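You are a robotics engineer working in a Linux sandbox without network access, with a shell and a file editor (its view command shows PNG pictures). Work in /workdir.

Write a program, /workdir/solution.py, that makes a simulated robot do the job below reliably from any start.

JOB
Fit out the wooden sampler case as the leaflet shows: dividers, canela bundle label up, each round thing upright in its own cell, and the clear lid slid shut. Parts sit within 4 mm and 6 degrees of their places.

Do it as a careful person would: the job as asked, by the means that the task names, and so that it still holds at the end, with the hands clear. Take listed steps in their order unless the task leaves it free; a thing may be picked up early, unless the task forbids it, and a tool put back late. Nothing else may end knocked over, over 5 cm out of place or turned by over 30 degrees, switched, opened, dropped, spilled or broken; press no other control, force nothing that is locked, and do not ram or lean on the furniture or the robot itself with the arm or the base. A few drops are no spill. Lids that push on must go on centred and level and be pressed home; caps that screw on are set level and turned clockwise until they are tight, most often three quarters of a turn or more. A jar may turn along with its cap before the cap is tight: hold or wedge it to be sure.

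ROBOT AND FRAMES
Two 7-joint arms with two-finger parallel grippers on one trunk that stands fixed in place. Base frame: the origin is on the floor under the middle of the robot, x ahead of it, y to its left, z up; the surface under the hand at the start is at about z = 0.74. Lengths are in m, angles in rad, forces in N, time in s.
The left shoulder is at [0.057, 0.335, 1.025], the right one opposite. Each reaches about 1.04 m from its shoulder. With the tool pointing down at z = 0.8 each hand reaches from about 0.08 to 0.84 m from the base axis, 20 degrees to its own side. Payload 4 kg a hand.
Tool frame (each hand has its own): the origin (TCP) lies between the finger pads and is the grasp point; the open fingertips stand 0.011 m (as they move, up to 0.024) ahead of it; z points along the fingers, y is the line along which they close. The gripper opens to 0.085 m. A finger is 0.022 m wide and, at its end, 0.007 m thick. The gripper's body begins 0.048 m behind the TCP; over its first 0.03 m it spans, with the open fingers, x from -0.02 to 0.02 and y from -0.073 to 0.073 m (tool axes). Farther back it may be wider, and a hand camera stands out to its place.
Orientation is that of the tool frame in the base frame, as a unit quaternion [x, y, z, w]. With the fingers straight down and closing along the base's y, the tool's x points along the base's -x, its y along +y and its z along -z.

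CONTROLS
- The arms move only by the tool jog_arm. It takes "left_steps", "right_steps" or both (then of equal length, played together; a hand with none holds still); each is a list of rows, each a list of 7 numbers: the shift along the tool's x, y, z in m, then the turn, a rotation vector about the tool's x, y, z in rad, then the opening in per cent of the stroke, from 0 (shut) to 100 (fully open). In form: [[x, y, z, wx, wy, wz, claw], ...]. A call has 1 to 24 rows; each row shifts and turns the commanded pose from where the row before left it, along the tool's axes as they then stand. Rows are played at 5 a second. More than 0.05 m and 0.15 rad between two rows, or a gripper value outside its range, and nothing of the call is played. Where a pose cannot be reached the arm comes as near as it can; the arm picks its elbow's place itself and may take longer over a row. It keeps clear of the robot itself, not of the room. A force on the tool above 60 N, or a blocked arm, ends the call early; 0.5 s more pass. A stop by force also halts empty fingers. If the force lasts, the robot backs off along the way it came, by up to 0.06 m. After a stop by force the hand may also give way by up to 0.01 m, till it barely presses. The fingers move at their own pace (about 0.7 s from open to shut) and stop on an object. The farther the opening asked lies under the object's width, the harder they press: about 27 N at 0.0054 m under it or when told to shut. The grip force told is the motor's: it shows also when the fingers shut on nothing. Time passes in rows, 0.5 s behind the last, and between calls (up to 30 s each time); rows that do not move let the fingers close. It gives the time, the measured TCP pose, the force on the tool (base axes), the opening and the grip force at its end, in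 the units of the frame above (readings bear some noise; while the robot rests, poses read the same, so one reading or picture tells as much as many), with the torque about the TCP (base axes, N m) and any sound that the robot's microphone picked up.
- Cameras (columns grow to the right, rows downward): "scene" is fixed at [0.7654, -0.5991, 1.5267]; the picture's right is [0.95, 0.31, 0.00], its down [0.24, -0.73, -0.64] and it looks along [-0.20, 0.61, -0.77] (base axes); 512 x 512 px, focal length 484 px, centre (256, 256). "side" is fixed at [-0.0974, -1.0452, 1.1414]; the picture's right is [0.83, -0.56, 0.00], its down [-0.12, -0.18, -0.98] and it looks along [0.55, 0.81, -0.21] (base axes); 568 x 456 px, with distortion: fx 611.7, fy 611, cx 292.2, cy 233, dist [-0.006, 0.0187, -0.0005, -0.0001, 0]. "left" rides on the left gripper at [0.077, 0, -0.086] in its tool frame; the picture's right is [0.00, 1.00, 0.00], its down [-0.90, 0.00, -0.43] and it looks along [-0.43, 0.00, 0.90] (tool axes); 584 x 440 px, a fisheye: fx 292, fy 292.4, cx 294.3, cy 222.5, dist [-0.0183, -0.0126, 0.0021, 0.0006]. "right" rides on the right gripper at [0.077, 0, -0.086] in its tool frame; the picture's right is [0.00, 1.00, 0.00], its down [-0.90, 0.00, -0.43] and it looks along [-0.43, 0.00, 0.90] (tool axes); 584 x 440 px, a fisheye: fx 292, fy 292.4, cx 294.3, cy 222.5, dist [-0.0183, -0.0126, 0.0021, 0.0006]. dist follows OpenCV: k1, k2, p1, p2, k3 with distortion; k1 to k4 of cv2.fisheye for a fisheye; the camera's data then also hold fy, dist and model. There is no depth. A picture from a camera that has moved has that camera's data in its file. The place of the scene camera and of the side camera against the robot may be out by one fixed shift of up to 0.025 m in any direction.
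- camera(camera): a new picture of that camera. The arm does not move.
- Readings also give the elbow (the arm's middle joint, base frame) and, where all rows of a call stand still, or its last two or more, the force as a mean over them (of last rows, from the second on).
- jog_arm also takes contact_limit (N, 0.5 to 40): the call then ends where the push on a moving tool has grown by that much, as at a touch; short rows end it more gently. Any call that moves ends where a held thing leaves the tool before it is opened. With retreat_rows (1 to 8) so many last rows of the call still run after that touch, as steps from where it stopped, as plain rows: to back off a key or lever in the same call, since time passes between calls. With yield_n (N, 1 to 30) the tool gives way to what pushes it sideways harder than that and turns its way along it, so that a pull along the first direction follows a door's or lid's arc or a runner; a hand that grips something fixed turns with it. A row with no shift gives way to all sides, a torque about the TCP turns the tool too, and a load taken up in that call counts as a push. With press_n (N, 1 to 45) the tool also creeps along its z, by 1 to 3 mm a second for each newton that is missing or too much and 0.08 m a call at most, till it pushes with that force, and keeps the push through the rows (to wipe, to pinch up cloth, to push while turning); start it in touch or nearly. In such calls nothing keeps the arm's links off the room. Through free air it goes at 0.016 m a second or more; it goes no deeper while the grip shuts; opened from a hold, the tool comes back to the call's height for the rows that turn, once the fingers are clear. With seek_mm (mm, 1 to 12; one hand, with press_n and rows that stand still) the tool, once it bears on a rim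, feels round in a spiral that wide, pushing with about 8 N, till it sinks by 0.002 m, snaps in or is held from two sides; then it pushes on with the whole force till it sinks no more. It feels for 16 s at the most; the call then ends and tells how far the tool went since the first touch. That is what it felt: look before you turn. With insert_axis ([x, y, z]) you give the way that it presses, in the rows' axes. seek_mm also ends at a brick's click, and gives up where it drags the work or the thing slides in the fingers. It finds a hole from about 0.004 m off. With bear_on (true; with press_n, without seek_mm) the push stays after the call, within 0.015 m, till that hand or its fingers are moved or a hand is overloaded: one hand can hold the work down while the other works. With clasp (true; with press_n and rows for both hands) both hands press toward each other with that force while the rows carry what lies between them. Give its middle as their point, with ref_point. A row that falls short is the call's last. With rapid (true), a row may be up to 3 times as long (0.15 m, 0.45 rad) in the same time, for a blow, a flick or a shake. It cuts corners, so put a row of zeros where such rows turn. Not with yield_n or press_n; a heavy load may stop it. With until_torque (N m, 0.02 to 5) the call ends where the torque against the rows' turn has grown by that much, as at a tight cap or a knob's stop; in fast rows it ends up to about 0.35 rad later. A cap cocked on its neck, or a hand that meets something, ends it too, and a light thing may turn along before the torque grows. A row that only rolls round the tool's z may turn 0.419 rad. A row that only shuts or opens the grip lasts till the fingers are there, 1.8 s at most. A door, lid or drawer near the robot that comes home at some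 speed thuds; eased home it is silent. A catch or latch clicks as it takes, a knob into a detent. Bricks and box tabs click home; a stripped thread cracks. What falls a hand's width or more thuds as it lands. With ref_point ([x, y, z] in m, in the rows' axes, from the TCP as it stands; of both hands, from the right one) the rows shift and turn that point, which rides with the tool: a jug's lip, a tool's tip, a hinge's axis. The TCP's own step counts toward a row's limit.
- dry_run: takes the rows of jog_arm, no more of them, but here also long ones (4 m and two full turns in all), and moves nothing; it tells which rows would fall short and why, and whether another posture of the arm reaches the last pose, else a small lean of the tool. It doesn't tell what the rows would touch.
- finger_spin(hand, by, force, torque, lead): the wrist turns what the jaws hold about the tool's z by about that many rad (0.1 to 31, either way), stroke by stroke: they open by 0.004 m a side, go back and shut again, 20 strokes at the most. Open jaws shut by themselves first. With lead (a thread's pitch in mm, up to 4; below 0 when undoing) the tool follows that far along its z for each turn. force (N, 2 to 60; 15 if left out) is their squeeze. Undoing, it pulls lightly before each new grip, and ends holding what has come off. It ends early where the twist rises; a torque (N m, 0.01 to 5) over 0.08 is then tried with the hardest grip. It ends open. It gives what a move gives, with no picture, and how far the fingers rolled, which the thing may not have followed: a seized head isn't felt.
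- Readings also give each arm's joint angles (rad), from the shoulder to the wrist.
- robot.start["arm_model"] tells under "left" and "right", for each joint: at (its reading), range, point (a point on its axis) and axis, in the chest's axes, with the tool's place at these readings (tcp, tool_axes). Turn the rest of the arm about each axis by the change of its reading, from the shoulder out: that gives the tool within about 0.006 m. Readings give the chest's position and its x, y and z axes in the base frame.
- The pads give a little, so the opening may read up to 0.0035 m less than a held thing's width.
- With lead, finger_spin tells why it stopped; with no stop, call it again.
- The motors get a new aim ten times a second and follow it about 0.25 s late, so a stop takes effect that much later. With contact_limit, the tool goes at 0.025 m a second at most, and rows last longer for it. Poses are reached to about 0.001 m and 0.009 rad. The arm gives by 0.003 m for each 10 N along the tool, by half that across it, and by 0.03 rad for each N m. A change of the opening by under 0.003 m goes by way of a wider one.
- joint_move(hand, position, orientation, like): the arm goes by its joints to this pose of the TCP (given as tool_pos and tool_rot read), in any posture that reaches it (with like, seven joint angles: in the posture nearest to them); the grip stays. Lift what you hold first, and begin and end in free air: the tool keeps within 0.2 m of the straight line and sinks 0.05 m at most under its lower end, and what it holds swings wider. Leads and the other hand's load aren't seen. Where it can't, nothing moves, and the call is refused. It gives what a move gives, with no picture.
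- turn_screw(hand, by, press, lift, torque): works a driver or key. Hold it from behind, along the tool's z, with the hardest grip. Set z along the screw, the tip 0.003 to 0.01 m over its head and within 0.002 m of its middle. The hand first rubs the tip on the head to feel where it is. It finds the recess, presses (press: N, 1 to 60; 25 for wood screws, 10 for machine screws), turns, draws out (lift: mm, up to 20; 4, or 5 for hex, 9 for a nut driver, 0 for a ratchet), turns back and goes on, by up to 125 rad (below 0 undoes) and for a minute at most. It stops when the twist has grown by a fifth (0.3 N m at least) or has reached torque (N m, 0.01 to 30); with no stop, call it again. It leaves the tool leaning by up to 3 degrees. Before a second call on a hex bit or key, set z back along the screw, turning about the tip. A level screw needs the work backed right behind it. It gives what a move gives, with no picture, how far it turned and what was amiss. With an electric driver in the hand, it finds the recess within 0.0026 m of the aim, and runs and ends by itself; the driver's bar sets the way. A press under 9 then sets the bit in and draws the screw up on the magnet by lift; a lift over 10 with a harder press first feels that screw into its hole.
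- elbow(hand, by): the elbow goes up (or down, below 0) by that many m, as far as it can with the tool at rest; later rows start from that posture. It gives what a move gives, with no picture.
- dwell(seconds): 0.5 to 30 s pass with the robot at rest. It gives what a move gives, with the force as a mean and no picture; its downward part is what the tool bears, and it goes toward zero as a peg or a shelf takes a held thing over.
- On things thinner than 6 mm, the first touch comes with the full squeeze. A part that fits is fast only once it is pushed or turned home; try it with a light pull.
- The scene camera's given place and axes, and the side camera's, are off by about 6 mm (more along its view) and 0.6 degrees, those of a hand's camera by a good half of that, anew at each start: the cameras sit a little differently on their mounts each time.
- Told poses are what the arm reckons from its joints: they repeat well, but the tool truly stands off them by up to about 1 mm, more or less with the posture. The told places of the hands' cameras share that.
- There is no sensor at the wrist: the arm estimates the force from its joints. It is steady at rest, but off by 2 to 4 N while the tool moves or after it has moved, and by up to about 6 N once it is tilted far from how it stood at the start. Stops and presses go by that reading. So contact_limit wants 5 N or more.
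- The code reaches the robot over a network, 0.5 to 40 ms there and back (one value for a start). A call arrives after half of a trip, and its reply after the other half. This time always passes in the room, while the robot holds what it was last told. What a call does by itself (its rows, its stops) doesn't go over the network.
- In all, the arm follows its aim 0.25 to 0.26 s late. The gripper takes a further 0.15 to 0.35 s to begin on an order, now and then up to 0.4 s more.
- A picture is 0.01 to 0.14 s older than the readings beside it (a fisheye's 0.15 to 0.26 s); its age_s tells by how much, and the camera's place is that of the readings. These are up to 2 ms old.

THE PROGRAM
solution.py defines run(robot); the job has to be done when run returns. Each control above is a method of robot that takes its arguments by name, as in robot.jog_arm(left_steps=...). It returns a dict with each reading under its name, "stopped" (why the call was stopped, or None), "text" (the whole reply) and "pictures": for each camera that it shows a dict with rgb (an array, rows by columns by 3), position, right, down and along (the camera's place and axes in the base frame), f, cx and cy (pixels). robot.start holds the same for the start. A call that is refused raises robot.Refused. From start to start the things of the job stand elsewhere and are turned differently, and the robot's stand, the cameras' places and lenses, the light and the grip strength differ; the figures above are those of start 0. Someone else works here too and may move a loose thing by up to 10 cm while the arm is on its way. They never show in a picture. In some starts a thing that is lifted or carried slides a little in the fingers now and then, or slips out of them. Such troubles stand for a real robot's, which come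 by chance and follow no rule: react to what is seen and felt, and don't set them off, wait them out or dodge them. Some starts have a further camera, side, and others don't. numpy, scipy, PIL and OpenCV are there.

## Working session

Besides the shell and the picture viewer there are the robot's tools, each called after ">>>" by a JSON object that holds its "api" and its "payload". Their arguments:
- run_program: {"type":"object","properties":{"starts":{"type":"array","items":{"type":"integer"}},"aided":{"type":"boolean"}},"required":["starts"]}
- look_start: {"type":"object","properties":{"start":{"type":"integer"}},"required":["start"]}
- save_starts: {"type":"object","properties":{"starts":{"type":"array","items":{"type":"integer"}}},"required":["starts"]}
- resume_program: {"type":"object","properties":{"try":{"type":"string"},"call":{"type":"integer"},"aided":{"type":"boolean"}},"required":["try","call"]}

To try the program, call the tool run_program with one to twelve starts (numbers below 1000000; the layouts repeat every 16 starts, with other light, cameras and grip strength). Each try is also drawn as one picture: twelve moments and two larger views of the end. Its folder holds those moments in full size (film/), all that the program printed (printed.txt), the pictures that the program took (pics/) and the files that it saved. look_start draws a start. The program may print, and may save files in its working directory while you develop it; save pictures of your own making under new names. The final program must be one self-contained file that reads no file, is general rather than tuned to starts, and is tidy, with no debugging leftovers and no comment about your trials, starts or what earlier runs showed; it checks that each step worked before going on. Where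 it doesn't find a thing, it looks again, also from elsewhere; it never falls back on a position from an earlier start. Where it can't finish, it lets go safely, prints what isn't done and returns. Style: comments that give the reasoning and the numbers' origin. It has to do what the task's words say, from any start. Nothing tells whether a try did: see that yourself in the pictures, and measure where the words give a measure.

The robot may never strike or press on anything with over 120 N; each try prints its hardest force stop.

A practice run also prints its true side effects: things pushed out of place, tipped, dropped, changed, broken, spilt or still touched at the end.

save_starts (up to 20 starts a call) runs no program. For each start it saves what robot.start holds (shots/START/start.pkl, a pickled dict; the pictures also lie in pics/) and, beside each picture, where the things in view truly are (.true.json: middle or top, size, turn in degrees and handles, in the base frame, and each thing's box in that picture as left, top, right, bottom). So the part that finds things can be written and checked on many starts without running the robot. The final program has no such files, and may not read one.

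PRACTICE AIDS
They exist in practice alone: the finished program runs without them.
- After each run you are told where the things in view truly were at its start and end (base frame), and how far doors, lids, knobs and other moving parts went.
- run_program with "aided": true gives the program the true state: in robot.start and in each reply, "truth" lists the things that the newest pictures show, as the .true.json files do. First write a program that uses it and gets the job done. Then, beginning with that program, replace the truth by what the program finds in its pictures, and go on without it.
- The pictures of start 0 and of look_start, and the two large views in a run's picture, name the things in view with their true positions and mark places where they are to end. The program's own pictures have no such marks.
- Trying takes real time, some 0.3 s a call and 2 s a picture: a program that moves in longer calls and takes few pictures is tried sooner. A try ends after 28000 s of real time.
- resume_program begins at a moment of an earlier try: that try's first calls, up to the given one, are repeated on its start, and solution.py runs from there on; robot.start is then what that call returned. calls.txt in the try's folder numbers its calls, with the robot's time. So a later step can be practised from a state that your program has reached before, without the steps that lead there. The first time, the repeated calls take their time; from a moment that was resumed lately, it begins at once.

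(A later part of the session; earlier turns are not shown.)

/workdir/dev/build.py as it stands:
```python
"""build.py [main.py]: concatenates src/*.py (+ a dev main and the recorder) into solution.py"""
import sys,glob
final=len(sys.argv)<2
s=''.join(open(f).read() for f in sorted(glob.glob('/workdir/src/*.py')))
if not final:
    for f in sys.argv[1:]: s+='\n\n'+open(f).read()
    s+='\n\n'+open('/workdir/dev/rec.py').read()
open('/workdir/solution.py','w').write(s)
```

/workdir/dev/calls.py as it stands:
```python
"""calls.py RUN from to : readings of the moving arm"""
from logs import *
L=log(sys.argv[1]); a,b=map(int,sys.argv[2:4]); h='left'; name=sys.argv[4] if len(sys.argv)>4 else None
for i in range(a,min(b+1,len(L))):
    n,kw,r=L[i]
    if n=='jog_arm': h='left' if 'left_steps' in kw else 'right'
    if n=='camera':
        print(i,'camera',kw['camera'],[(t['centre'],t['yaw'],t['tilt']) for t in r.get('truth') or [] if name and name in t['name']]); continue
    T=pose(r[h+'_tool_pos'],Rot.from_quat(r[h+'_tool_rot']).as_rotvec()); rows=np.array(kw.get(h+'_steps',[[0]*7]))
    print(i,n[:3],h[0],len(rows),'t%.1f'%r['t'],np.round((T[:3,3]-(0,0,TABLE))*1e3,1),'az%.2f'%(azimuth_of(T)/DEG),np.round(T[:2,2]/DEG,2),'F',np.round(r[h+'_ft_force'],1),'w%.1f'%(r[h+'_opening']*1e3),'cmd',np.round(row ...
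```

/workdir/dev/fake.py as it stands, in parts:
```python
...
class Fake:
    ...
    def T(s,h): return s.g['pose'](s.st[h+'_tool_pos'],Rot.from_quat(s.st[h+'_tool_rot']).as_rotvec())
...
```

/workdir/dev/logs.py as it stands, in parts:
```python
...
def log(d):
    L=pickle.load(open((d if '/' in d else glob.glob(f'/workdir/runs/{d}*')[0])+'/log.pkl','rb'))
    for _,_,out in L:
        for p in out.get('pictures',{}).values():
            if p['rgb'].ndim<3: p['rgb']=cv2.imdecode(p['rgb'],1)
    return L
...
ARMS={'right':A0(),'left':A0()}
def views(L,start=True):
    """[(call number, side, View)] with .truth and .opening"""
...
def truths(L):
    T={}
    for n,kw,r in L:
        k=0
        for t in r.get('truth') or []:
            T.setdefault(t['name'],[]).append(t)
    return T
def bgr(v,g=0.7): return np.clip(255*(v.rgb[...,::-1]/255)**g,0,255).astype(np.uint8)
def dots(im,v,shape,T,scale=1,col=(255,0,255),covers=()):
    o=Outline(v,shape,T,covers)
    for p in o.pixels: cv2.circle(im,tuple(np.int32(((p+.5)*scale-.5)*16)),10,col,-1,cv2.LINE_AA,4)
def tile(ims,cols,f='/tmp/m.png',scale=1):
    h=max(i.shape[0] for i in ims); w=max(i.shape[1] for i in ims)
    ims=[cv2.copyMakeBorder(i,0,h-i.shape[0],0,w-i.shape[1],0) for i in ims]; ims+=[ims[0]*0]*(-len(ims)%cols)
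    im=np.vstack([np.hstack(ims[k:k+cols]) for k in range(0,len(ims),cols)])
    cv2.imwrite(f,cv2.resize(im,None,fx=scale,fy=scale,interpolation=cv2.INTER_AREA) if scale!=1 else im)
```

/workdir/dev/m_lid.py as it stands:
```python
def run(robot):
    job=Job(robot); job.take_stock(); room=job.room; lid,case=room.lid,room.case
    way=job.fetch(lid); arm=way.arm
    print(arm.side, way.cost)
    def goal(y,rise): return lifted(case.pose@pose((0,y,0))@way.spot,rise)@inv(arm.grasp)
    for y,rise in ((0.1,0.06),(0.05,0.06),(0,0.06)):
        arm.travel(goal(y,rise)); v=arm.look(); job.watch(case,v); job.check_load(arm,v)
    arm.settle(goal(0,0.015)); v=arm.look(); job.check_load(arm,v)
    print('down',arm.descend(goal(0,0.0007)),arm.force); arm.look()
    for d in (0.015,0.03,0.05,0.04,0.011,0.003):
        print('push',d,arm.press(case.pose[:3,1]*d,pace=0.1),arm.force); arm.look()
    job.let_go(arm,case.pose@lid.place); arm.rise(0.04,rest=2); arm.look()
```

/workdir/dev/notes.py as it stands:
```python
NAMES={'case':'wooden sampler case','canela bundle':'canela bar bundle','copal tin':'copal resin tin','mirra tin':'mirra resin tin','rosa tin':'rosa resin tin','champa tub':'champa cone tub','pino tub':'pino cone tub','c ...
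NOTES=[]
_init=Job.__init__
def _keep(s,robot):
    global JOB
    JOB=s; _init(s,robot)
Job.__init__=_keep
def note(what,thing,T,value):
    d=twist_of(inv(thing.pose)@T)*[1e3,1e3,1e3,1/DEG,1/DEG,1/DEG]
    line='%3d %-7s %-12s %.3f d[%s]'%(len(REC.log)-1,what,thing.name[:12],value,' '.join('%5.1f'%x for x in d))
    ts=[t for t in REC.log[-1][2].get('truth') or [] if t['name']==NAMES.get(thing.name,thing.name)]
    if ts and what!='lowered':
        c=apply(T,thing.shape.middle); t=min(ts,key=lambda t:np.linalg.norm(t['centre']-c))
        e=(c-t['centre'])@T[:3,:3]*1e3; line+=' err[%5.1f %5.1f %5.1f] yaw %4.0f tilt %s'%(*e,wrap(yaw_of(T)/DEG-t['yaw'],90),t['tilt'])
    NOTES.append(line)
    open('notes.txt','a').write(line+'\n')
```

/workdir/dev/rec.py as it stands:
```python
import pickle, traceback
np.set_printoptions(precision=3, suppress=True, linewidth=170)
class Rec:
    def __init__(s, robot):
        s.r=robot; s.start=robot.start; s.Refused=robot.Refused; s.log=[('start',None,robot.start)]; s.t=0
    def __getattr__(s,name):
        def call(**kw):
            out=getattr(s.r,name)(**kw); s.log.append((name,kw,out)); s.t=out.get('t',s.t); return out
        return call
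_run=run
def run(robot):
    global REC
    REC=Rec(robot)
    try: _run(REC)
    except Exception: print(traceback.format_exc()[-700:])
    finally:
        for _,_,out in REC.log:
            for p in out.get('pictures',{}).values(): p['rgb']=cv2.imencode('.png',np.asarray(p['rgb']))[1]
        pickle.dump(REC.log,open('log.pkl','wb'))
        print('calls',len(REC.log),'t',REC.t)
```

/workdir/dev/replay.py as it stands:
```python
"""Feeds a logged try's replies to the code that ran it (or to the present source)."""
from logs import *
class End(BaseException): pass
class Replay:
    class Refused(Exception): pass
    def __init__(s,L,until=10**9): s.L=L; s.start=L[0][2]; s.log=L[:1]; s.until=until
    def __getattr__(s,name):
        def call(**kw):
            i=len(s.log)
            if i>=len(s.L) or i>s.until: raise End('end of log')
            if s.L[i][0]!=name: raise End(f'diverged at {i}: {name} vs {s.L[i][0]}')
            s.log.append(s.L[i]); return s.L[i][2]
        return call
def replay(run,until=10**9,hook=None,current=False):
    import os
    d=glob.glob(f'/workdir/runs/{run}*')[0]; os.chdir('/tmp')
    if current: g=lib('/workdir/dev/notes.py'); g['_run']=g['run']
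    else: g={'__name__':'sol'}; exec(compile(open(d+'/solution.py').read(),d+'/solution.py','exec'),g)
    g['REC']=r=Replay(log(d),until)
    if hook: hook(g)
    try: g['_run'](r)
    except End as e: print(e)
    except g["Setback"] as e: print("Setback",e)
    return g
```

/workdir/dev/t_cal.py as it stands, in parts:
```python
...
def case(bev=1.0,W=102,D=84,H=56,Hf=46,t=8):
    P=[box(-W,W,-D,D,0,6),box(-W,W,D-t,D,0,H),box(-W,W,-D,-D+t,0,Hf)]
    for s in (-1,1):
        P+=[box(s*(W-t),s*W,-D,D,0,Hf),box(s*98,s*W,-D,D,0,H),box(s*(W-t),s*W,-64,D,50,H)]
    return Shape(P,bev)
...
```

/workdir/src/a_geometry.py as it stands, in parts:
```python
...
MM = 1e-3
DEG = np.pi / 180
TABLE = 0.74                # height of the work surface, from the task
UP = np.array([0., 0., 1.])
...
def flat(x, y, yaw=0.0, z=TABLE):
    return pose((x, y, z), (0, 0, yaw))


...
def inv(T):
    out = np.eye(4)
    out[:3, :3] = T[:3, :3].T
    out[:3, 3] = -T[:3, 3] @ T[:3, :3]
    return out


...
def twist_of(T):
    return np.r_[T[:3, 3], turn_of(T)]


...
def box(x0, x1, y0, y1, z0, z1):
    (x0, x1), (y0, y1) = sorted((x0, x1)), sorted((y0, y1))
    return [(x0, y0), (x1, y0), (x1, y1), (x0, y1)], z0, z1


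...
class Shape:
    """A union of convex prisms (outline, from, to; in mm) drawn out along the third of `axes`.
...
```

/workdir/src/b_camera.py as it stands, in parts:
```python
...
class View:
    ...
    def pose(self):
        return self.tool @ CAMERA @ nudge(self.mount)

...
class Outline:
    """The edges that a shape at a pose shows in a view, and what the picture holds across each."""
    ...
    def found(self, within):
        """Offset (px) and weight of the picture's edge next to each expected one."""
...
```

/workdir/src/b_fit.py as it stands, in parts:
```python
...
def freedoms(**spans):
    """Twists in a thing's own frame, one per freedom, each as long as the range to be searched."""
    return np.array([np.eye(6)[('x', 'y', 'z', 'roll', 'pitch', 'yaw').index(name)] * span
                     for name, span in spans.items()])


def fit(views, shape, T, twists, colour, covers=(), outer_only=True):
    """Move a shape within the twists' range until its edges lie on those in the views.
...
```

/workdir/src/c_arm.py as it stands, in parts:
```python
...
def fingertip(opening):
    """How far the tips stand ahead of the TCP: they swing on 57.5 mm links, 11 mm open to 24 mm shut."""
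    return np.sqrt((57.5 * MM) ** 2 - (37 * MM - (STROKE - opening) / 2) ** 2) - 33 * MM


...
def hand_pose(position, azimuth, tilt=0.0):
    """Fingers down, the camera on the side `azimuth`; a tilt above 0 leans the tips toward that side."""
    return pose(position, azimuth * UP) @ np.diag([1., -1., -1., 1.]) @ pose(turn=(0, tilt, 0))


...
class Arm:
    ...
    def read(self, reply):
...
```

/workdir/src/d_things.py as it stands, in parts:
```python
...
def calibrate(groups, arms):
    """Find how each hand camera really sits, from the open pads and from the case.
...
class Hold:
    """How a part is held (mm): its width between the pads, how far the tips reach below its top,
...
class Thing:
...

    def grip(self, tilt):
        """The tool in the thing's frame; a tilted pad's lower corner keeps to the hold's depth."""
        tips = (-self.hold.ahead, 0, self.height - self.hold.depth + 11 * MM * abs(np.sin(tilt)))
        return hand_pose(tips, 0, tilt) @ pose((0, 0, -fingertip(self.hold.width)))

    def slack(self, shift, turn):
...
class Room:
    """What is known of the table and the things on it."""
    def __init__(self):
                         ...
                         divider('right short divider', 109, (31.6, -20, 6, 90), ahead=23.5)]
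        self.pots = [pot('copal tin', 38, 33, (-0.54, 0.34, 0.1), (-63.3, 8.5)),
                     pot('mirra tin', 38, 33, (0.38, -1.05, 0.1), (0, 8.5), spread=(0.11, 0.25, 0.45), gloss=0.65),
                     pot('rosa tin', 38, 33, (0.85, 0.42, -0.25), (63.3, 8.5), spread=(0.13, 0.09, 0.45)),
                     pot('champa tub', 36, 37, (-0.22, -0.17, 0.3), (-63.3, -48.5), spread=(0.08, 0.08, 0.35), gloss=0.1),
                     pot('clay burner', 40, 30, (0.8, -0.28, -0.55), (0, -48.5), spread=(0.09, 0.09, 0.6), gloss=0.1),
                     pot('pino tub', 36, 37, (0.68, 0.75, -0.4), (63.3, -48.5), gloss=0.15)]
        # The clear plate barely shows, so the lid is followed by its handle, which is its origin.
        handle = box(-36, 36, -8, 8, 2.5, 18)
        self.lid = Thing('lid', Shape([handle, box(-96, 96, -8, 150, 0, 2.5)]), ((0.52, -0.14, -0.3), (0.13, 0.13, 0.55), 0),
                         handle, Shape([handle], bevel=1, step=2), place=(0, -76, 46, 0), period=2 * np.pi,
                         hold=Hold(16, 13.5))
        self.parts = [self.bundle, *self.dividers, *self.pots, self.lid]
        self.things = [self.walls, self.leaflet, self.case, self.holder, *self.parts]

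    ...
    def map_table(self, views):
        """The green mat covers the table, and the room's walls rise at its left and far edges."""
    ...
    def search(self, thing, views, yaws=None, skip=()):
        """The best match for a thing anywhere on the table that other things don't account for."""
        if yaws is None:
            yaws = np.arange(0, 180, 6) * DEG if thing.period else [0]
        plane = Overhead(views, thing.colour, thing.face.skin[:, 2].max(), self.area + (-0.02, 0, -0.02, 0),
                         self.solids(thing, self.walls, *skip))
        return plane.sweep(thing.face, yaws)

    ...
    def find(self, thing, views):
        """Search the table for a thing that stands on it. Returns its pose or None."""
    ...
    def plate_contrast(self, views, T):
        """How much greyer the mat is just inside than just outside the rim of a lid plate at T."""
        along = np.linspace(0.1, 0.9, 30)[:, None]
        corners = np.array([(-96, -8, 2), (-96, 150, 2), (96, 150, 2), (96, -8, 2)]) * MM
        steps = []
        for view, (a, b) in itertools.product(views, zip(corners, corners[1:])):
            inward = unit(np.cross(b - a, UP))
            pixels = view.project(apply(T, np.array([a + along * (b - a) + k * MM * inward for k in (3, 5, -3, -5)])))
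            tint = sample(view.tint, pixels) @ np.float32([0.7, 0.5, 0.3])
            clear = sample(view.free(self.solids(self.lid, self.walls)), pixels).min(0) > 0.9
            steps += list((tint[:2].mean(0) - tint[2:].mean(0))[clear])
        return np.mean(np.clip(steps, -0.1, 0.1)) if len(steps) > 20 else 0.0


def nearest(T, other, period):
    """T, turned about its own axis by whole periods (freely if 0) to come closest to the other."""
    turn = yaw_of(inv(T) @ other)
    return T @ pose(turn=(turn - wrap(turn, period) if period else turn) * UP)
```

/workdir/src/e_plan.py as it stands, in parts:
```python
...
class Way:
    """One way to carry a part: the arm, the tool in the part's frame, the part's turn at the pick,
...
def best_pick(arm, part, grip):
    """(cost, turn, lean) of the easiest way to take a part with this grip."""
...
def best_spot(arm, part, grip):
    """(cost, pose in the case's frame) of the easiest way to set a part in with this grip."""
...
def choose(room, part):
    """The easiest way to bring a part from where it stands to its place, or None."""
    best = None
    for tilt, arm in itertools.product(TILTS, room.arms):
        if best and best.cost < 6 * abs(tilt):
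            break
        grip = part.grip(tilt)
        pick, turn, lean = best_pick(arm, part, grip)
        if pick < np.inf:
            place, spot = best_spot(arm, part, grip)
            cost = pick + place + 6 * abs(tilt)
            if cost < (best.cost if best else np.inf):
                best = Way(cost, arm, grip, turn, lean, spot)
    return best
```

```bash
cd /workdir/dev && cat ../runs/014_start51/notes.txt; python3 calls.py ../runs/014_start51 26 60 lid; python3 - <<'E'
import sys; sys.path.insert(0,'.')
from logs import *
L=log('../runs/014_start51'); V=[v for v in views(L,False) if v.n>33]
ims=[]
for v in V:
    im=bgr(v); cv2.putText(im,str(v.n),(4,20),0,.7,(0,255,255),2); ims.append(im)
tile(ims[:12],4,scale=.8)
E
```

```text
 26 watch   lid          0.567 d[ -3.3  -7.1   0.0   0.0   0.0   7.7] err[ -6.2 141.3   0.0] yaw    0 tilt 0
 28 watch   lid          0.525 d[  0.2   0.7   0.0   0.0   0.0  -1.2] err[ -6.6 141.5   0.0] yaw   -0 tilt 0
 35 watch   case         0.876 d[ -0.1   0.6   0.0   0.0   0.0  -0.2] err[ -0.1   1.0   0.0] yaw    0 tilt 0
 35 load    lid          0.405 d[ -0.9   0.0   0.0   0.0   0.0   0.0] err[ -7.0 141.8   0.1] yaw   -1 tilt 0
 37 watch   case         0.976 d[ -0.4   0.2   0.0   0.0   0.0  -0.0] err[ -0.5   1.2   0.0] yaw    0 tilt 0
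 37 load    lid          0.377 d[ -0.9  -0.0   0.0   0.0   0.0   0.0] err[ -6.8 141.8  -0.6] yaw   -1 tilt 0
 39 watch   case         0.957 d[  0.2   0.2   0.0   0.0   0.0   0.0] err[ -0.3   1.4   0.0] yaw    0 tilt 0
 39 load    lid          0.397 d[ -0.9  -0.0   0.0   0.0   0.0   0.0] err[ -7.3 142.7   0.1] yaw   -1 tilt 0
 41 load    lid          0.389 d[ -0.9   0.0   0.0   0.0   0.0   0.0] err[ -7.3 142.3  -0.0] yaw   -0 tilt 0
26 camera right [([0.443, -0.259, 0.749], -78.0, 0)]
27 jog r 12 t55.7 [ 375.8 -280.2   67.3] az102.91 [0.07 0.09] F [0.3 0.7 1.6] w32.5 cmd [-3.8  7.3  0. ]  
28 camera right [([0.443, -0.259, 0.749], -78.0, 0)]
29 jog r 6 t58.0 [ 376.  -280.2   46.1] az102.02 [-0.09  0.07] F [1.1 0.1 1. ] w32.5 cmd [-0.  -0.  20.9]  
30 jog r 7 t60.0 [ 376.5 -280.2   29.6] az102.02 [0.07 0.09] F [ 0.4 -0.8  1.8] w32.5 cmd [-0.  -0.  17.2]  
31 jog r 1 t61.1 [ 376.5 -280.1   29.7] az102.09 [-0.02  0.16] F [0.8 1.2 2.1] w15.2 cmd [0. 0. 0.]  
32 jog r 4 t62.5 [ 376.6 -279.8   49.4] az102.02 [-0.09  0.07] F [ 0.6  0.5 -1.8] w14.7 cmd [  0.   0. -20.]  
33 jog r 24 t68.0 [421.5 -60.3 125.8] az-40.75 [-0.19 -0.18] F [-0.2 -1.5 -0.9] w14.7 cmd [ 122.3 -119.   -76.6]  
34 jog r 10 t70.5 [437.2  20.9 135.5] az-93.65 [-0.25 -0.07] F [ 1.7 -1.3  0.3] w14.7 cmd [-62.9 -48.7  -9.7]  
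35 camera right [([0.366, 0.019, 0.855], 87.0, 0)]
36 jog r 6 t72.5 [388.1  23.7 136.1] az-93.65 [0.01 0.16] F [ 3. -2.  0.] w14.7 cmd [-0.5 49.2 -0. ]  
37 camera right [([0.317, 0.022, 0.856], 87.0, 0)]
38 jog r 6 t74.4 [339.   28.1 135.8] az-93.65 [0.01 0.16] F [ 0.9 -2.4 -0.5] w14.7 cmd [-0.6 49.7  0.1]  
39 camera right [([0.267, 0.026, 0.855], 87.0, 0)]
40 jog r 8 t76.7 [338.6  27.6  90.8] az-94.13 [0.08 0.08] F [1.4 0.2 0.6] w14.7 cmd [ 0.  -0.  45.1]  
41 camera right [([0.267, 0.026, 0.81], 86.0, 0)]
42 jog r 7 t78.7 [339.1  27.6  76.1] az-94.13 [0.08 0.08] F [ 1.4 -0.8  0.6] w14.7 cmd [ 0.  -0.  14.4]  
43 camera right [([0.268, 0.026, 0.795], 86.0, 0)]
44 jog r 7 t80.7 [353.8  26.9  76.2] az-94.13 [0.08 0.08] F [ 2.  -0.5 -0.5] w14.7 cmd [  0. -15.  -0.]  
45 camera right [([0.282, 0.026, 0.795], 86.0, 0)]
46 jog r 10 t83.3 [383.5  24.4  75.9] az-94.13 [0.08 0.08] F [ 0.6 -0.2 -0.8] w14.7 cmd [  0. -30.  -0.]  
47 camera right [([0.312, 0.023, 0.795], 86.0, 0)]
48 jog r 15 t86.9 [433.7  21.6  75.9] az-94.13 [0.08 0.08] F [ 0.4  0.1 -0.1] w14.7 cmd [  0. -50.  -0.]  
49 camera right [([0.362, 0.02, 0.795], 86.0, 0)]
50 jog r 12 t89.9 [474.3  18.4  75.9] az-93.73 [ 0.16 -0.01] F [ 0.8  0.8 -2.2] w14.7 cmd [  0. -40.  -0.]  
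51 camera right [([0.403, 0.017, 0.795], 86.0, 0)]
52 jog r 6 t91.7 [484.7  17.4  76.5] az-93.73 [ 0.08 -0.08] F [-1.9  0.8 -1.6] w14.7 cmd [  0. -11.  -0.]  
53 camera right [([0.413, 0.016, 0.795], 86.0, 0)]
54 jog r 4 t93.1 [487.5  17.8  75.9] az-93.73 [ 0.08 -0.08] F [-0.9  0.8 -2.5] w14.7 cmd [ 0. -3.  0.]  
55 camera right [([0.416, 0.016, 0.795], 86.0, 0)]
56 jog r 1 t94.3 [487.4  17.9  76. ] az-93.73 [ 0.16 -0.01] F [-1.   0.4 -1.2] w18.5 cmd [0. 0. 0.]  
57 jog r 3 t95.5 [487.5  17.4  89.5] az-93.73 [ 0.32 -0.01] F [ 1.3  0.4 -1.8] w19.5 cmd [ -0.   0. -13.]  
58 jog r 7 t97.4 [487.8  17.6 129.1] az-93.73 [ 0.32 -0.01] F [ 0.7  0.  -1.4] w19.5 cmd [ -0.   0. -40.]  
59 camera right [([0.419, 0.017, 0.829], 87.0, 17)]
```

View /tmp/m.png

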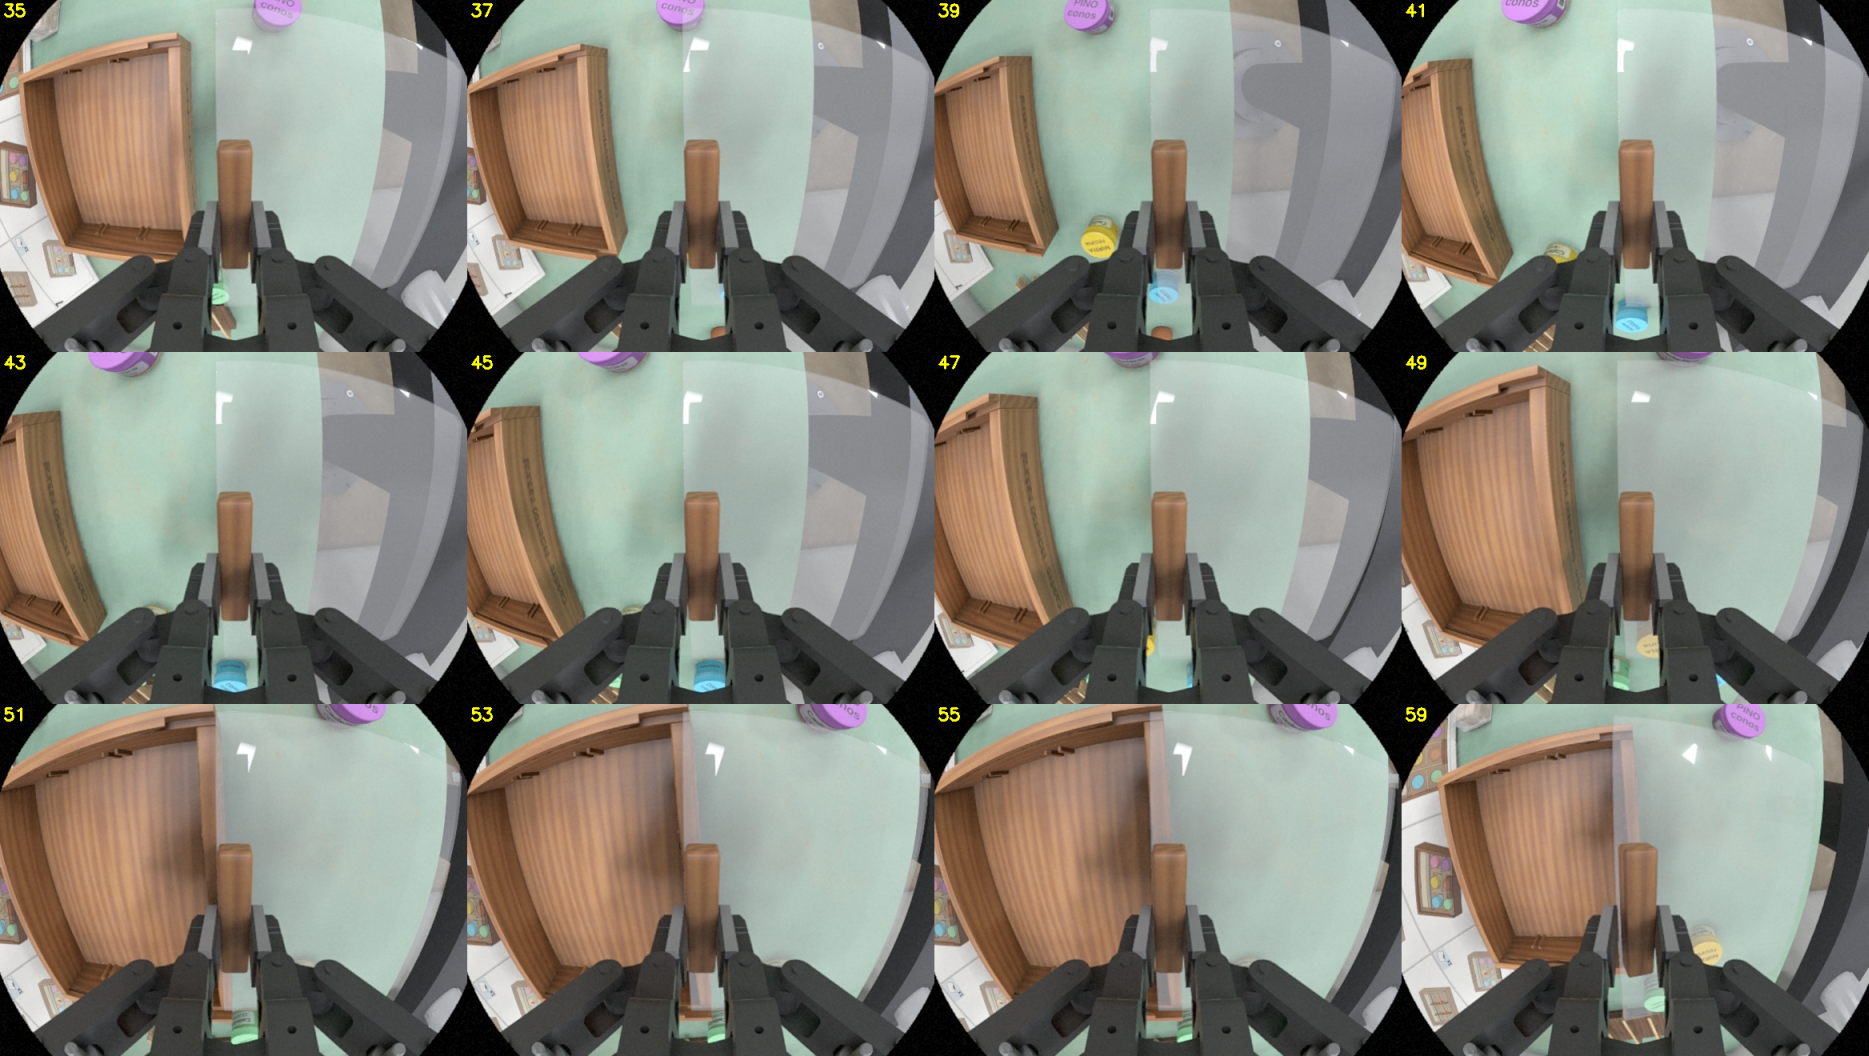

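```bash
cd /workdir/dev && cat > a.py <<'E'
from replay import *
g=replay('014_start51',until=33); J=g['JOB']; arm=J.right
L=log('014_start51'); V={v.n:v for v in views(L,False)}
ARMS['right'].mount[:]=arm.mount; print(arm.mount*1e3)
ims=[]
for n in (26,28,43):
    v=V[n]; t=[t for t in v.truth if 'lid' in t['name']][0]; print(t)
    C=flat(*t['centre'][:2],t['yaw']*DEG,t['centre'][2]-t['size'][2]/2)
    im=cv2.resize(bgr(v,.8),None,fx=2,fy=2,interpolation=cv2.INTER_CUBIC)
    a,b=t['size'][0]/2e-3,t['size'][1]/2e-3
    dots(im,v,Shape([box(-a,a,-b,b,0,2.5)],step=8),C,2)
    dots(im,v,Shape([box(-36,36,-b,-b+16,2.5,18)],step=4),C,2,(0,255,255))
    ims.append(im[:760,150:1100])
tile(ims[1:],2)
E
python3 a.py
```

```text
case [np.float64(0.78), np.float64(0.96)]
case [np.float64(0.92), np.float64(0.84)]
misfit 0.047793042582487
grip lid 0.0152
right 1.6179321412307708
end of log
[ 0.066  2.776  9.979  4.335  2.846 -1.424]
{'name': 'clear sliding lid', 'centre': [0.443, -0.259, 0.749], 'size': [0.192, 0.158, 0.018], 'yaw': -78.0, 'tilt': 0, 'foot_top_z': [0.74, 0.758]}
{'name': 'clear sliding lid', 'centre': [0.443, -0.259, 0.749], 'size': [0.192, 0.158, 0.018], 'yaw': -78.0, 'tilt': 0, 'foot_top_z': [0.74, 0.758]}
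{'name': 'clear sliding lid', 'centre': [0.268, 0.026, 0.795], 'size': [0.192, 0.158, 0.018], 'yaw': 86.0, 'tilt': 0, 'foot_top_z': [0.786, 0.805]}
```

View /tmp/m.png

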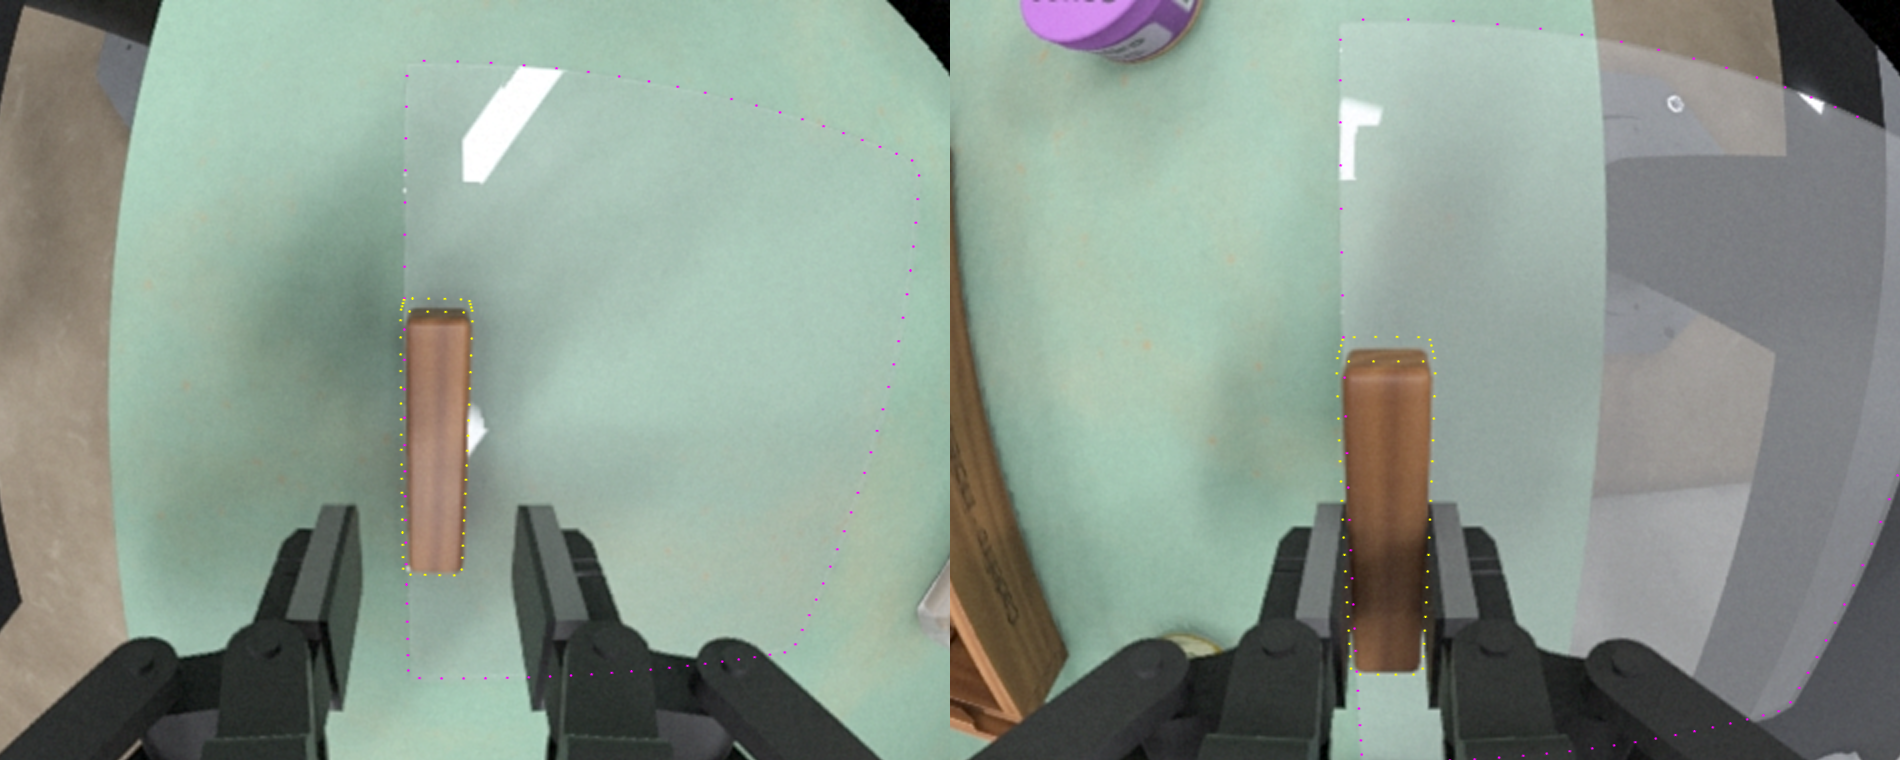

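```bash
cd /workdir/dev && cat > a.py <<'E'
from logs import *
L=log('014_start51'); V={v.n:v for v in views(L,False)}
ARMS['right'].mount[:]=np.array([ 0.066,2.776,9.979,4.335,2.846,-1.424])*1e-3
R=Room(); col=R.lid.colour
plate=Shape([box(-96,96,-79,79,0,2.5)],step=4,trusted=lambda p:p[:,2]>2)
for ns in ((26,28),(43,),(49,),(37,)):
    vs=[V[n] for n in ns]; t=[t for t in vs[0].truth if 'lid' in t['name']][0]
    C=flat(*t['centre'][:2],t['yaw']*DEG,t['centre'][2]-t['size'][2]/2+(0 if ns[0]<30 else 0))
    if ns[0]<30: C[2,3]=TABLE
    P,a=fit(vs,plate,C,freedoms(x=2*MM,y=2*MM,yaw=1*DEG),None); print('plate',twist_of(inv(C)@P)*1e3,a)
    def sh(x): return Shape([box(-x[0],x[0],x[1],x[2],2.5,x[3])],bevel=x[4],step=1.5)
    best=[]
    for l in (33,33.5,34,34.5,35,35.5):
      for w in (7,7.5,8):
        for h in (16.5,17.5,18.5):
          for bev in (1,2):
            S=sh((l,-w,w,h,bev)); T,a=fit(vs,S,P@pose((0,-71*MM,0)),freedoms(x=1*MM,y=1*MM),col)
            e=[]
            for v in vs:
                o=Outline(v,S,T,(),4,col); off,wt=o.found(2); e+=list(np.minimum(np.abs(off),2)[o.outer&(wt>.3)])
            best.append((np.mean(e),l,w,h,bev,*(twist_of(inv(P)@T)[:2]*1e3),a))
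    print(np.array(sorted(best)[:5]))
E
python3 a.py
```

```text
plate [0.008 0.377 0.    0.    0.    6.157] 0.2836869043800713
[[  0.311  33.      7.5    17.5     2.     -1.443 -70.52    0.888]
 [  0.312  35.      7.5    18.5     2.      0.523 -70.504   0.951]
 [  0.316  33.5     7.5    17.5     2.     -0.947 -70.521   0.89 ]
 [  0.316  33.      7.5    18.5     2.     -1.333 -70.499   0.88 ]
 [  0.324  35.      7.5    17.5     2.      0.685 -70.521   0.955]]
plate [ 0.028  1.33   0.     0.     0.    15.929] 0.6956217567607457
[[  0.586  35.      7.5    18.5     2.     -0.286 -71.749   0.951]
 [  0.588  33.      7.5    18.5     2.     -2.288 -71.755   0.947]
 [  0.592  33.5     7.5    18.5     2.     -1.788 -71.75    0.951]
 [  0.593  34.5     7.5    18.5     1.     -0.504 -71.797   0.935]
 [  0.616  33.      7.5    18.5     1.     -2.005 -71.797   0.935]]
plate [ 0.45   0.718  0.     0.     0.    13.804] 0.6315836803037294
[[  0.528  33.      7.5    18.5     2.     -2.564 -71.802   0.963]
 [  0.535  34.5     7.5    18.5     1.     -0.776 -71.829   0.963]
 [  0.536  33.      7.5    17.5     1.     -2.292 -71.851   0.948]
 [  0.547  35.      7.5    18.5     2.     -0.565 -71.803   0.96 ]
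 [  0.556  35.      7.5    17.5     1.     -0.294 -71.854   0.943]]
plate [-0.103  0.908  0.     0.     0.     3.175] 0.7772990478121716
[[  0.495  33.      7.5    17.5     2.     -2.615 -71.513   0.98 ]
 [  0.541  33.5     7.5    17.5     2.     -2.112 -71.51    0.979]
 [  0.552  33.      7.5    18.5     2.     -2.599 -71.5     0.973]
 [  0.553  33.      7.5    16.5     1.     -2.338 -71.558   0.942]
 [  0.555  35.      7.5    17.5     2.     -0.612 -71.51    0.979]]
```

```bash
cd /workdir && python3 - <<'E'
s=open('src/d_things.py').read()
s=s.replace("handle = box(-36, 36, -8, 8, 2.5, 18)","handle = box(-35, 35, -7.5, 7.5, 2.5, 18.5)")
s=s.replace("box(-96, 96, -8, 150, 0, 2.5)","box(-96, 96, -7.5, 150.5, 0, 2.5)")
s=s.replace("Shape([handle], bevel=1, step=2), place=(0, -76, 46, 0)","Shape([handle], bevel=2, step=2), place=(0, -75.5, 46, 0)")
s=s.replace("hold=Hold(16, 13.5))","hold=Hold(15, 14))")
s=s.replace("[(-96, -8, 2), (-96, 150, 2), (96, 150, 2), (96, -8, 2)]","[(-96, -7.5, 2), (-96, 150.5, 2), (96, 150.5, 2), (96, -7.5, 2)]")
s=s.replace('''    def grip(self, tilt):
        """The tool in the thing's frame; a tilted pad's lower corner keeps to the hold's depth."""
        tips = (-self.hold.ahead, 0, self.height - self.hold.depth + 11 * MM * abs(np.sin(tilt)))
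        return hand_pose(tips, 0, tilt) @ pose((0, 0, -fingertip(self.hold.width)))
''','''    def grips(self, tilt):
        """The tool in the thing's frame; a tilted pad's lower corner keeps to the hold's depth."""
        tips = (-self.hold.ahead, 0, self.height - self.hold.depth + 11 * MM * abs(np.sin(tilt)))
        grip = hand_pose(tips, 0, tilt) @ pose((0, 0, -fingertip(self.hold.width)))
        return [grip, pose(turn=np.pi * UP) @ grip] if self.period > np.pi else [grip]
''')
open('src/d_things.py','w').write(s)
s=open('src/e_plan.py').read()
s=s.replace('''        grip = part.grip(tilt)
        pick, turn, lean = best_pick(arm, part, grip)
        if pick < np.inf:
            place, spot = best_spot(arm, part, grip)
            cost = pick + place + 6 * abs(tilt)
            if cost < (best.cost if best else np.inf):
                best = Way(cost, arm, grip, turn, lean, spot)
''','''        for grip in part.grips(tilt):
            pick, turn, lean = best_pick(arm, part, grip)
            if pick < np.inf:
                place, spot = best_spot(arm, part, grip)
                cost = pick + place + 6 * abs(tilt)
                if cost < (best.cost if best else np.inf):
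                    best = Way(cost, arm, grip, turn, lean, spot)
''')
open('src/e_plan.py','w').write(s)
E
cd dev; cat > a.py <<'E'
from logs import *
import time
for d in sorted(glob.glob('../runs/00[78]_*'))+glob.glob('../runs/014*'):
    L=log(d); T=truths(L); V=views(L)[:6]; R=Room(); arms=list(ARMS.values())
    R.map_table(V); R.case.pose=R.find(R.case,V); g=[[V,R.case.pose]]; calibrate(g,arms); R.case.pose=g[0][1]; R.map_table(V)
    R.holder.pose=R.find(R.holder,V)
    for th in [*R.pots,R.bundle]: th.pose=R.find(th,V)
    sc,S=R.search(R.lid,V)
    P=R.find(R.lid,V); t=T['clear sliding lid'][0]; C=flat(*t['centre'][:2],t['yaw']*DEG)@pose((0,-71.5*MM,0))
    P=nearest(P,C,np.pi)
    print(d[-7:],'%.2f'%sc,np.round(twist_of(inv(C)@nearest(S,C,np.pi))[[0,1,5]]*(1e3,1e3,1/DEG),1),np.round(twist_of(inv(C)@P)[[0,1,5]]*(1e3,1e3,1/DEG),1),np.round([R.plate_contrast(V,P@pose(turn=a*UP)) for a in (0,np.pi)],3))
E
python3 a.py
```

```text
start32 0.70 [2.  1.1 3. ] [0.  2.2 0. ] [0.042 0.001]
start33 0.71 [-0.5  0.4  2. ] [-0.1  0.2 -0.2] [0.044 0.003]
start34 0.75 [-2.3 -0.5 -1. ] [-1.1  1.  -0.1] [0.043 0.005]
start35 0.74 [-1.8  0.3 -0. ] [0.4 0.5 0.7] [0.034 0.008]
start36 0.75 [-1.1  1.5  3. ] [-0.3  1.   0. ] [ 0.042 -0.001]
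start37 0.74 [1.9 3.6 1. ] [1.5 1.4 0.7] [ 0.042 -0.002]
start38 0.75 [2.5 0.7 1. ] [ 1.3  1.4 -0. ] [0.041 0.005]
start39 0.70 [-0.5 -0.6  2. ] [0.3 1.  0.5] [ 0.049 -0.006]
start40 0.76 [1.5 0.  1. ] [ 0.8  1.3 -0.4] [0.046 0.003]
start41 0.73 [-0.2  2.6  3. ] [0.4 0.6 0.2] [0.04  0.003]
start42 0.75 [-1.5  0.4  2. ] [ 0.8  0.2 -0.2] [ 0.045 -0.001]
start43 0.66 [-0.6  1.4  2. ] [-1.1  0.  -0.1] [0.033 0.003]
start44 0.74 [-2.8  2.3 -2. ] [-1.6  0.6 -0.2] [0.046 0.001]
start45 0.79 [0.3 3.  1. ] [ 0.2  0.8 -0.1] [ 0.036 -0.004]
start46 0.71 [ 0.3 -0.5  1. ] [-1.2  2.5 -0.2] [ 0.033 -0.   ]
start47 0.71 [-4.8  1.5  1. ] [-0.3 -0.1 -0.1] [ 0.048 -0.007]
start51 0.76 [-1.2  3.3 -0. ] [0.7 1.3 0.2] [0.035 0.011]
start55 0.75 [-0.5 -0.6  2. ] [0.5 1.8 0.5] [ 0.048 -0.004]
```

```bash
cd /workdir && python3 dev/build.py dev/notes.py dev/m_lid.py
```

```text
(no output)
```

>>> {"api": "run_program", "payload": {"starts": [55,51], "aided": true}}

```text
start 55: the program ran to its end; ended at 94 s after 59 calls; force stops 0; side effects: none; picture: runs/015_start55/film.png
truly, at the start (base frame, m): wooden sampler case middle [0.545, 0.013, 0.768], turned -90.0 degrees; plain long divider middle [0.552, 0.307, 0.76], turned -84.0 degrees; slotted long divider middle [0.516, 0.303, 0.76], turned -84.0 degrees; short divider middle [0.48, 0.299, 0.76], turned -84.0 degrees; short divider middle [0.445, 0.295, 0.76], turned -84.0 degrees; copal resin tin middle [0.362, -0.132, 0.756], turned -39.0 degrees; mirra resin tin middle [0.602, 0.194, 0.756], turned 81.0 degrees; rosa resin tin middle [0.4, 0.059, 0.756], turned 62.0 degrees; champa cone tub middle [0.527, 0.162, 0.758], turned 95.0 degrees; clay cone burner middle [0.395, 0.128, 0.755], turned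 -72.0 degrees; pino cone tub middle [0.327, 0.186, 0.758], turned 129.0 degrees; canela bar bundle middle [0.512, -0.146, 0.757], turned -86.0 degrees; clear sliding lid middle [0.517, -0.338, 0.749], turned 178.0 degrees; divider holder middle [0.498, 0.301, 0.748], turned -84.0 degrees; leaflet middle [0.784, 0.013, 0.873], turned -90.0 degrees
truly, at the end (base frame, m): wooden sampler case middle [0.549, 0.013, 0.768], turned -90.0 degrees; plain long divider middle [0.552, 0.307, 0.76], turned -84.0 degrees; slotted long divider middle [0.516, 0.303, 0.76], turned -84.0 degrees; short divider middle [0.48, 0.299, 0.76], turned -84.0 degrees; short divider middle [0.445, 0.295, 0.76], turned -84.0 degrees; copal resin tin middle [0.362, -0.132, 0.756], turned -39.0 degrees; mirra resin tin middle [0.602, 0.194, 0.756], turned 81.0 degrees; rosa resin tin middle [0.4, 0.059, 0.756], turned 62.0 degrees; champa cone tub middle [0.527, 0.162, 0.758], turned 95.0 degrees; clay cone burner middle [0.395, 0.128, 0.755], turned -72.0 degrees; pino cone tub middle [0.327, 0.186, 0.758], turned 129.0 degrees; canela bar bundle middle [0.512, -0.146, 0.757], turned -86.0 degrees; clear sliding lid middle [0.543, 0.013, 0.795], turned -90.0 degrees; leaflet middle [0.784, 0.013, 0.873], turned -90.0 degrees; divider holder middle [0.498, 0.301, 0.748], turned -84.0 degrees
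case [np.float64(0.75), np.float64(0.98)]
case [np.float64(0.91), np.float64(0.83)]
misfit 0.048434196199653876
grip lid 0.0148
right 1.317188798641852
down 0.0 [-0.1 -1.5  0.3]
push 0.015 0.0 [ 0.1 -0.6 -1.4]
push 0.03 0.0 [-1.5  0.6 -1.1]
push 0.05 0.0 [-1.9  1.3 -1.4]
push 0.04 0.0 [-2.3  1.7 -0.8]
push 0.011 0.0 [-2.7  0.2  0.8]
push 0.003 0.0 [-2.2 -1.1 -0.9]
calls 60 t 93.7

start 51: the program ran to its end; ended at 88 s after 56 calls; force stops 0; side effects: none; picture: runs/015_start51/film.png
truly, at the start (base frame, m): wooden sampler case middle [0.559, 0.012, 0.768], turned -94.0 degrees; plain long divider middle [0.581, 0.311, 0.76], turned -79.0 degrees; slotted long divider middle [0.546, 0.304, 0.76], turned -79.0 degrees; short divider middle [0.51, 0.297, 0.76], turned -79.0 degrees; short divider middle [0.475, 0.291, 0.76], turned -79.0 degrees; copal resin tin middle [0.357, 0.209, 0.756], turned 117.0 degrees; mirra resin tin middle [0.421, 0.119, 0.756], turned 14.0 degrees; rosa resin tin middle [0.366, 0.456, 0.756], turned 43.0 degrees; champa cone tub middle [0.472, 0.196, 0.758], turned 32.0 degrees; clay cone burner middle [0.374, 0.373, 0.755], turned 104.0 degrees; pino cone tub middle [0.396, -0.106, 0.758], turned 157.0 degrees; canela bar bundle middle [0.631, -0.226, 0.757], turned 177.0 degrees; clear sliding lid middle [0.443, -0.259, 0.749], turned -78.0 degrees; divider holder middle [0.528, 0.301, 0.748], turned -79.0 degrees; leaflet middle [0.768, 0.01, 0.873], turned -90.0 degrees
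truly, at the end (base frame, m): wooden sampler case middle [0.616, 0.01, 0.768], turned -93.0 degrees; plain long divider middle [0.581, 0.311, 0.76], turned -79.0 degrees; slotted long divider middle [0.546, 0.304, 0.76], turned -79.0 degrees; short divider middle [0.51, 0.297, 0.76], turned -79.0 degrees; short divider middle [0.475, 0.291, 0.76], turned -79.0 degrees; copal resin tin middle [0.357, 0.209, 0.756], turned 117.0 degrees; mirra resin tin middle [0.421, 0.119, 0.756], turned 14.0 degrees; rosa resin tin middle [0.366, 0.456, 0.756], turned 43.0 degrees; champa cone tub middle [0.472, 0.196, 0.758], turned 32.0 degrees; clay cone burner middle [0.374, 0.373, 0.755], turned 104.0 degrees; pino cone tub middle [0.396, -0.106, 0.758], turned 157.0 degrees; canela bar bundle middle [0.631, -0.226, 0.757], turned 177.0 degrees; clear sliding lid middle [0.491, 0.018, 0.794], turned -94.0 degrees; divider holder middle [0.528, 0.301, 0.748], turned -79.0 degrees; leaflet middle [0.801, 0.009, 0.873], turned -91.0 degrees
case [np.float64(0.67), np.float64(0.86)]
case [np.float64(0.99), np.float64(0.86)]
misfit 0.0466434460188751
grip lid 0.0147
right 1.3753962457025608
down 0.0 [0.1 0.7 3.8]
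push 0.015 0.0 [-0.6 -1.2  0.4]
push 0.03 0.0 [-2.9  0.4  1.8]
push 0.05 0.020126124082240116 [ 1.8 -0.5  0.9]
push 0.04 0.039693609597260066 [ 2.7 -0.7  1.6]
push 0.011 0.006312064507955952 [3.9 0.4 0.8]
push 0.003 0.0 [-1.   0.5  3.3]
calls 57 t 88.1
```

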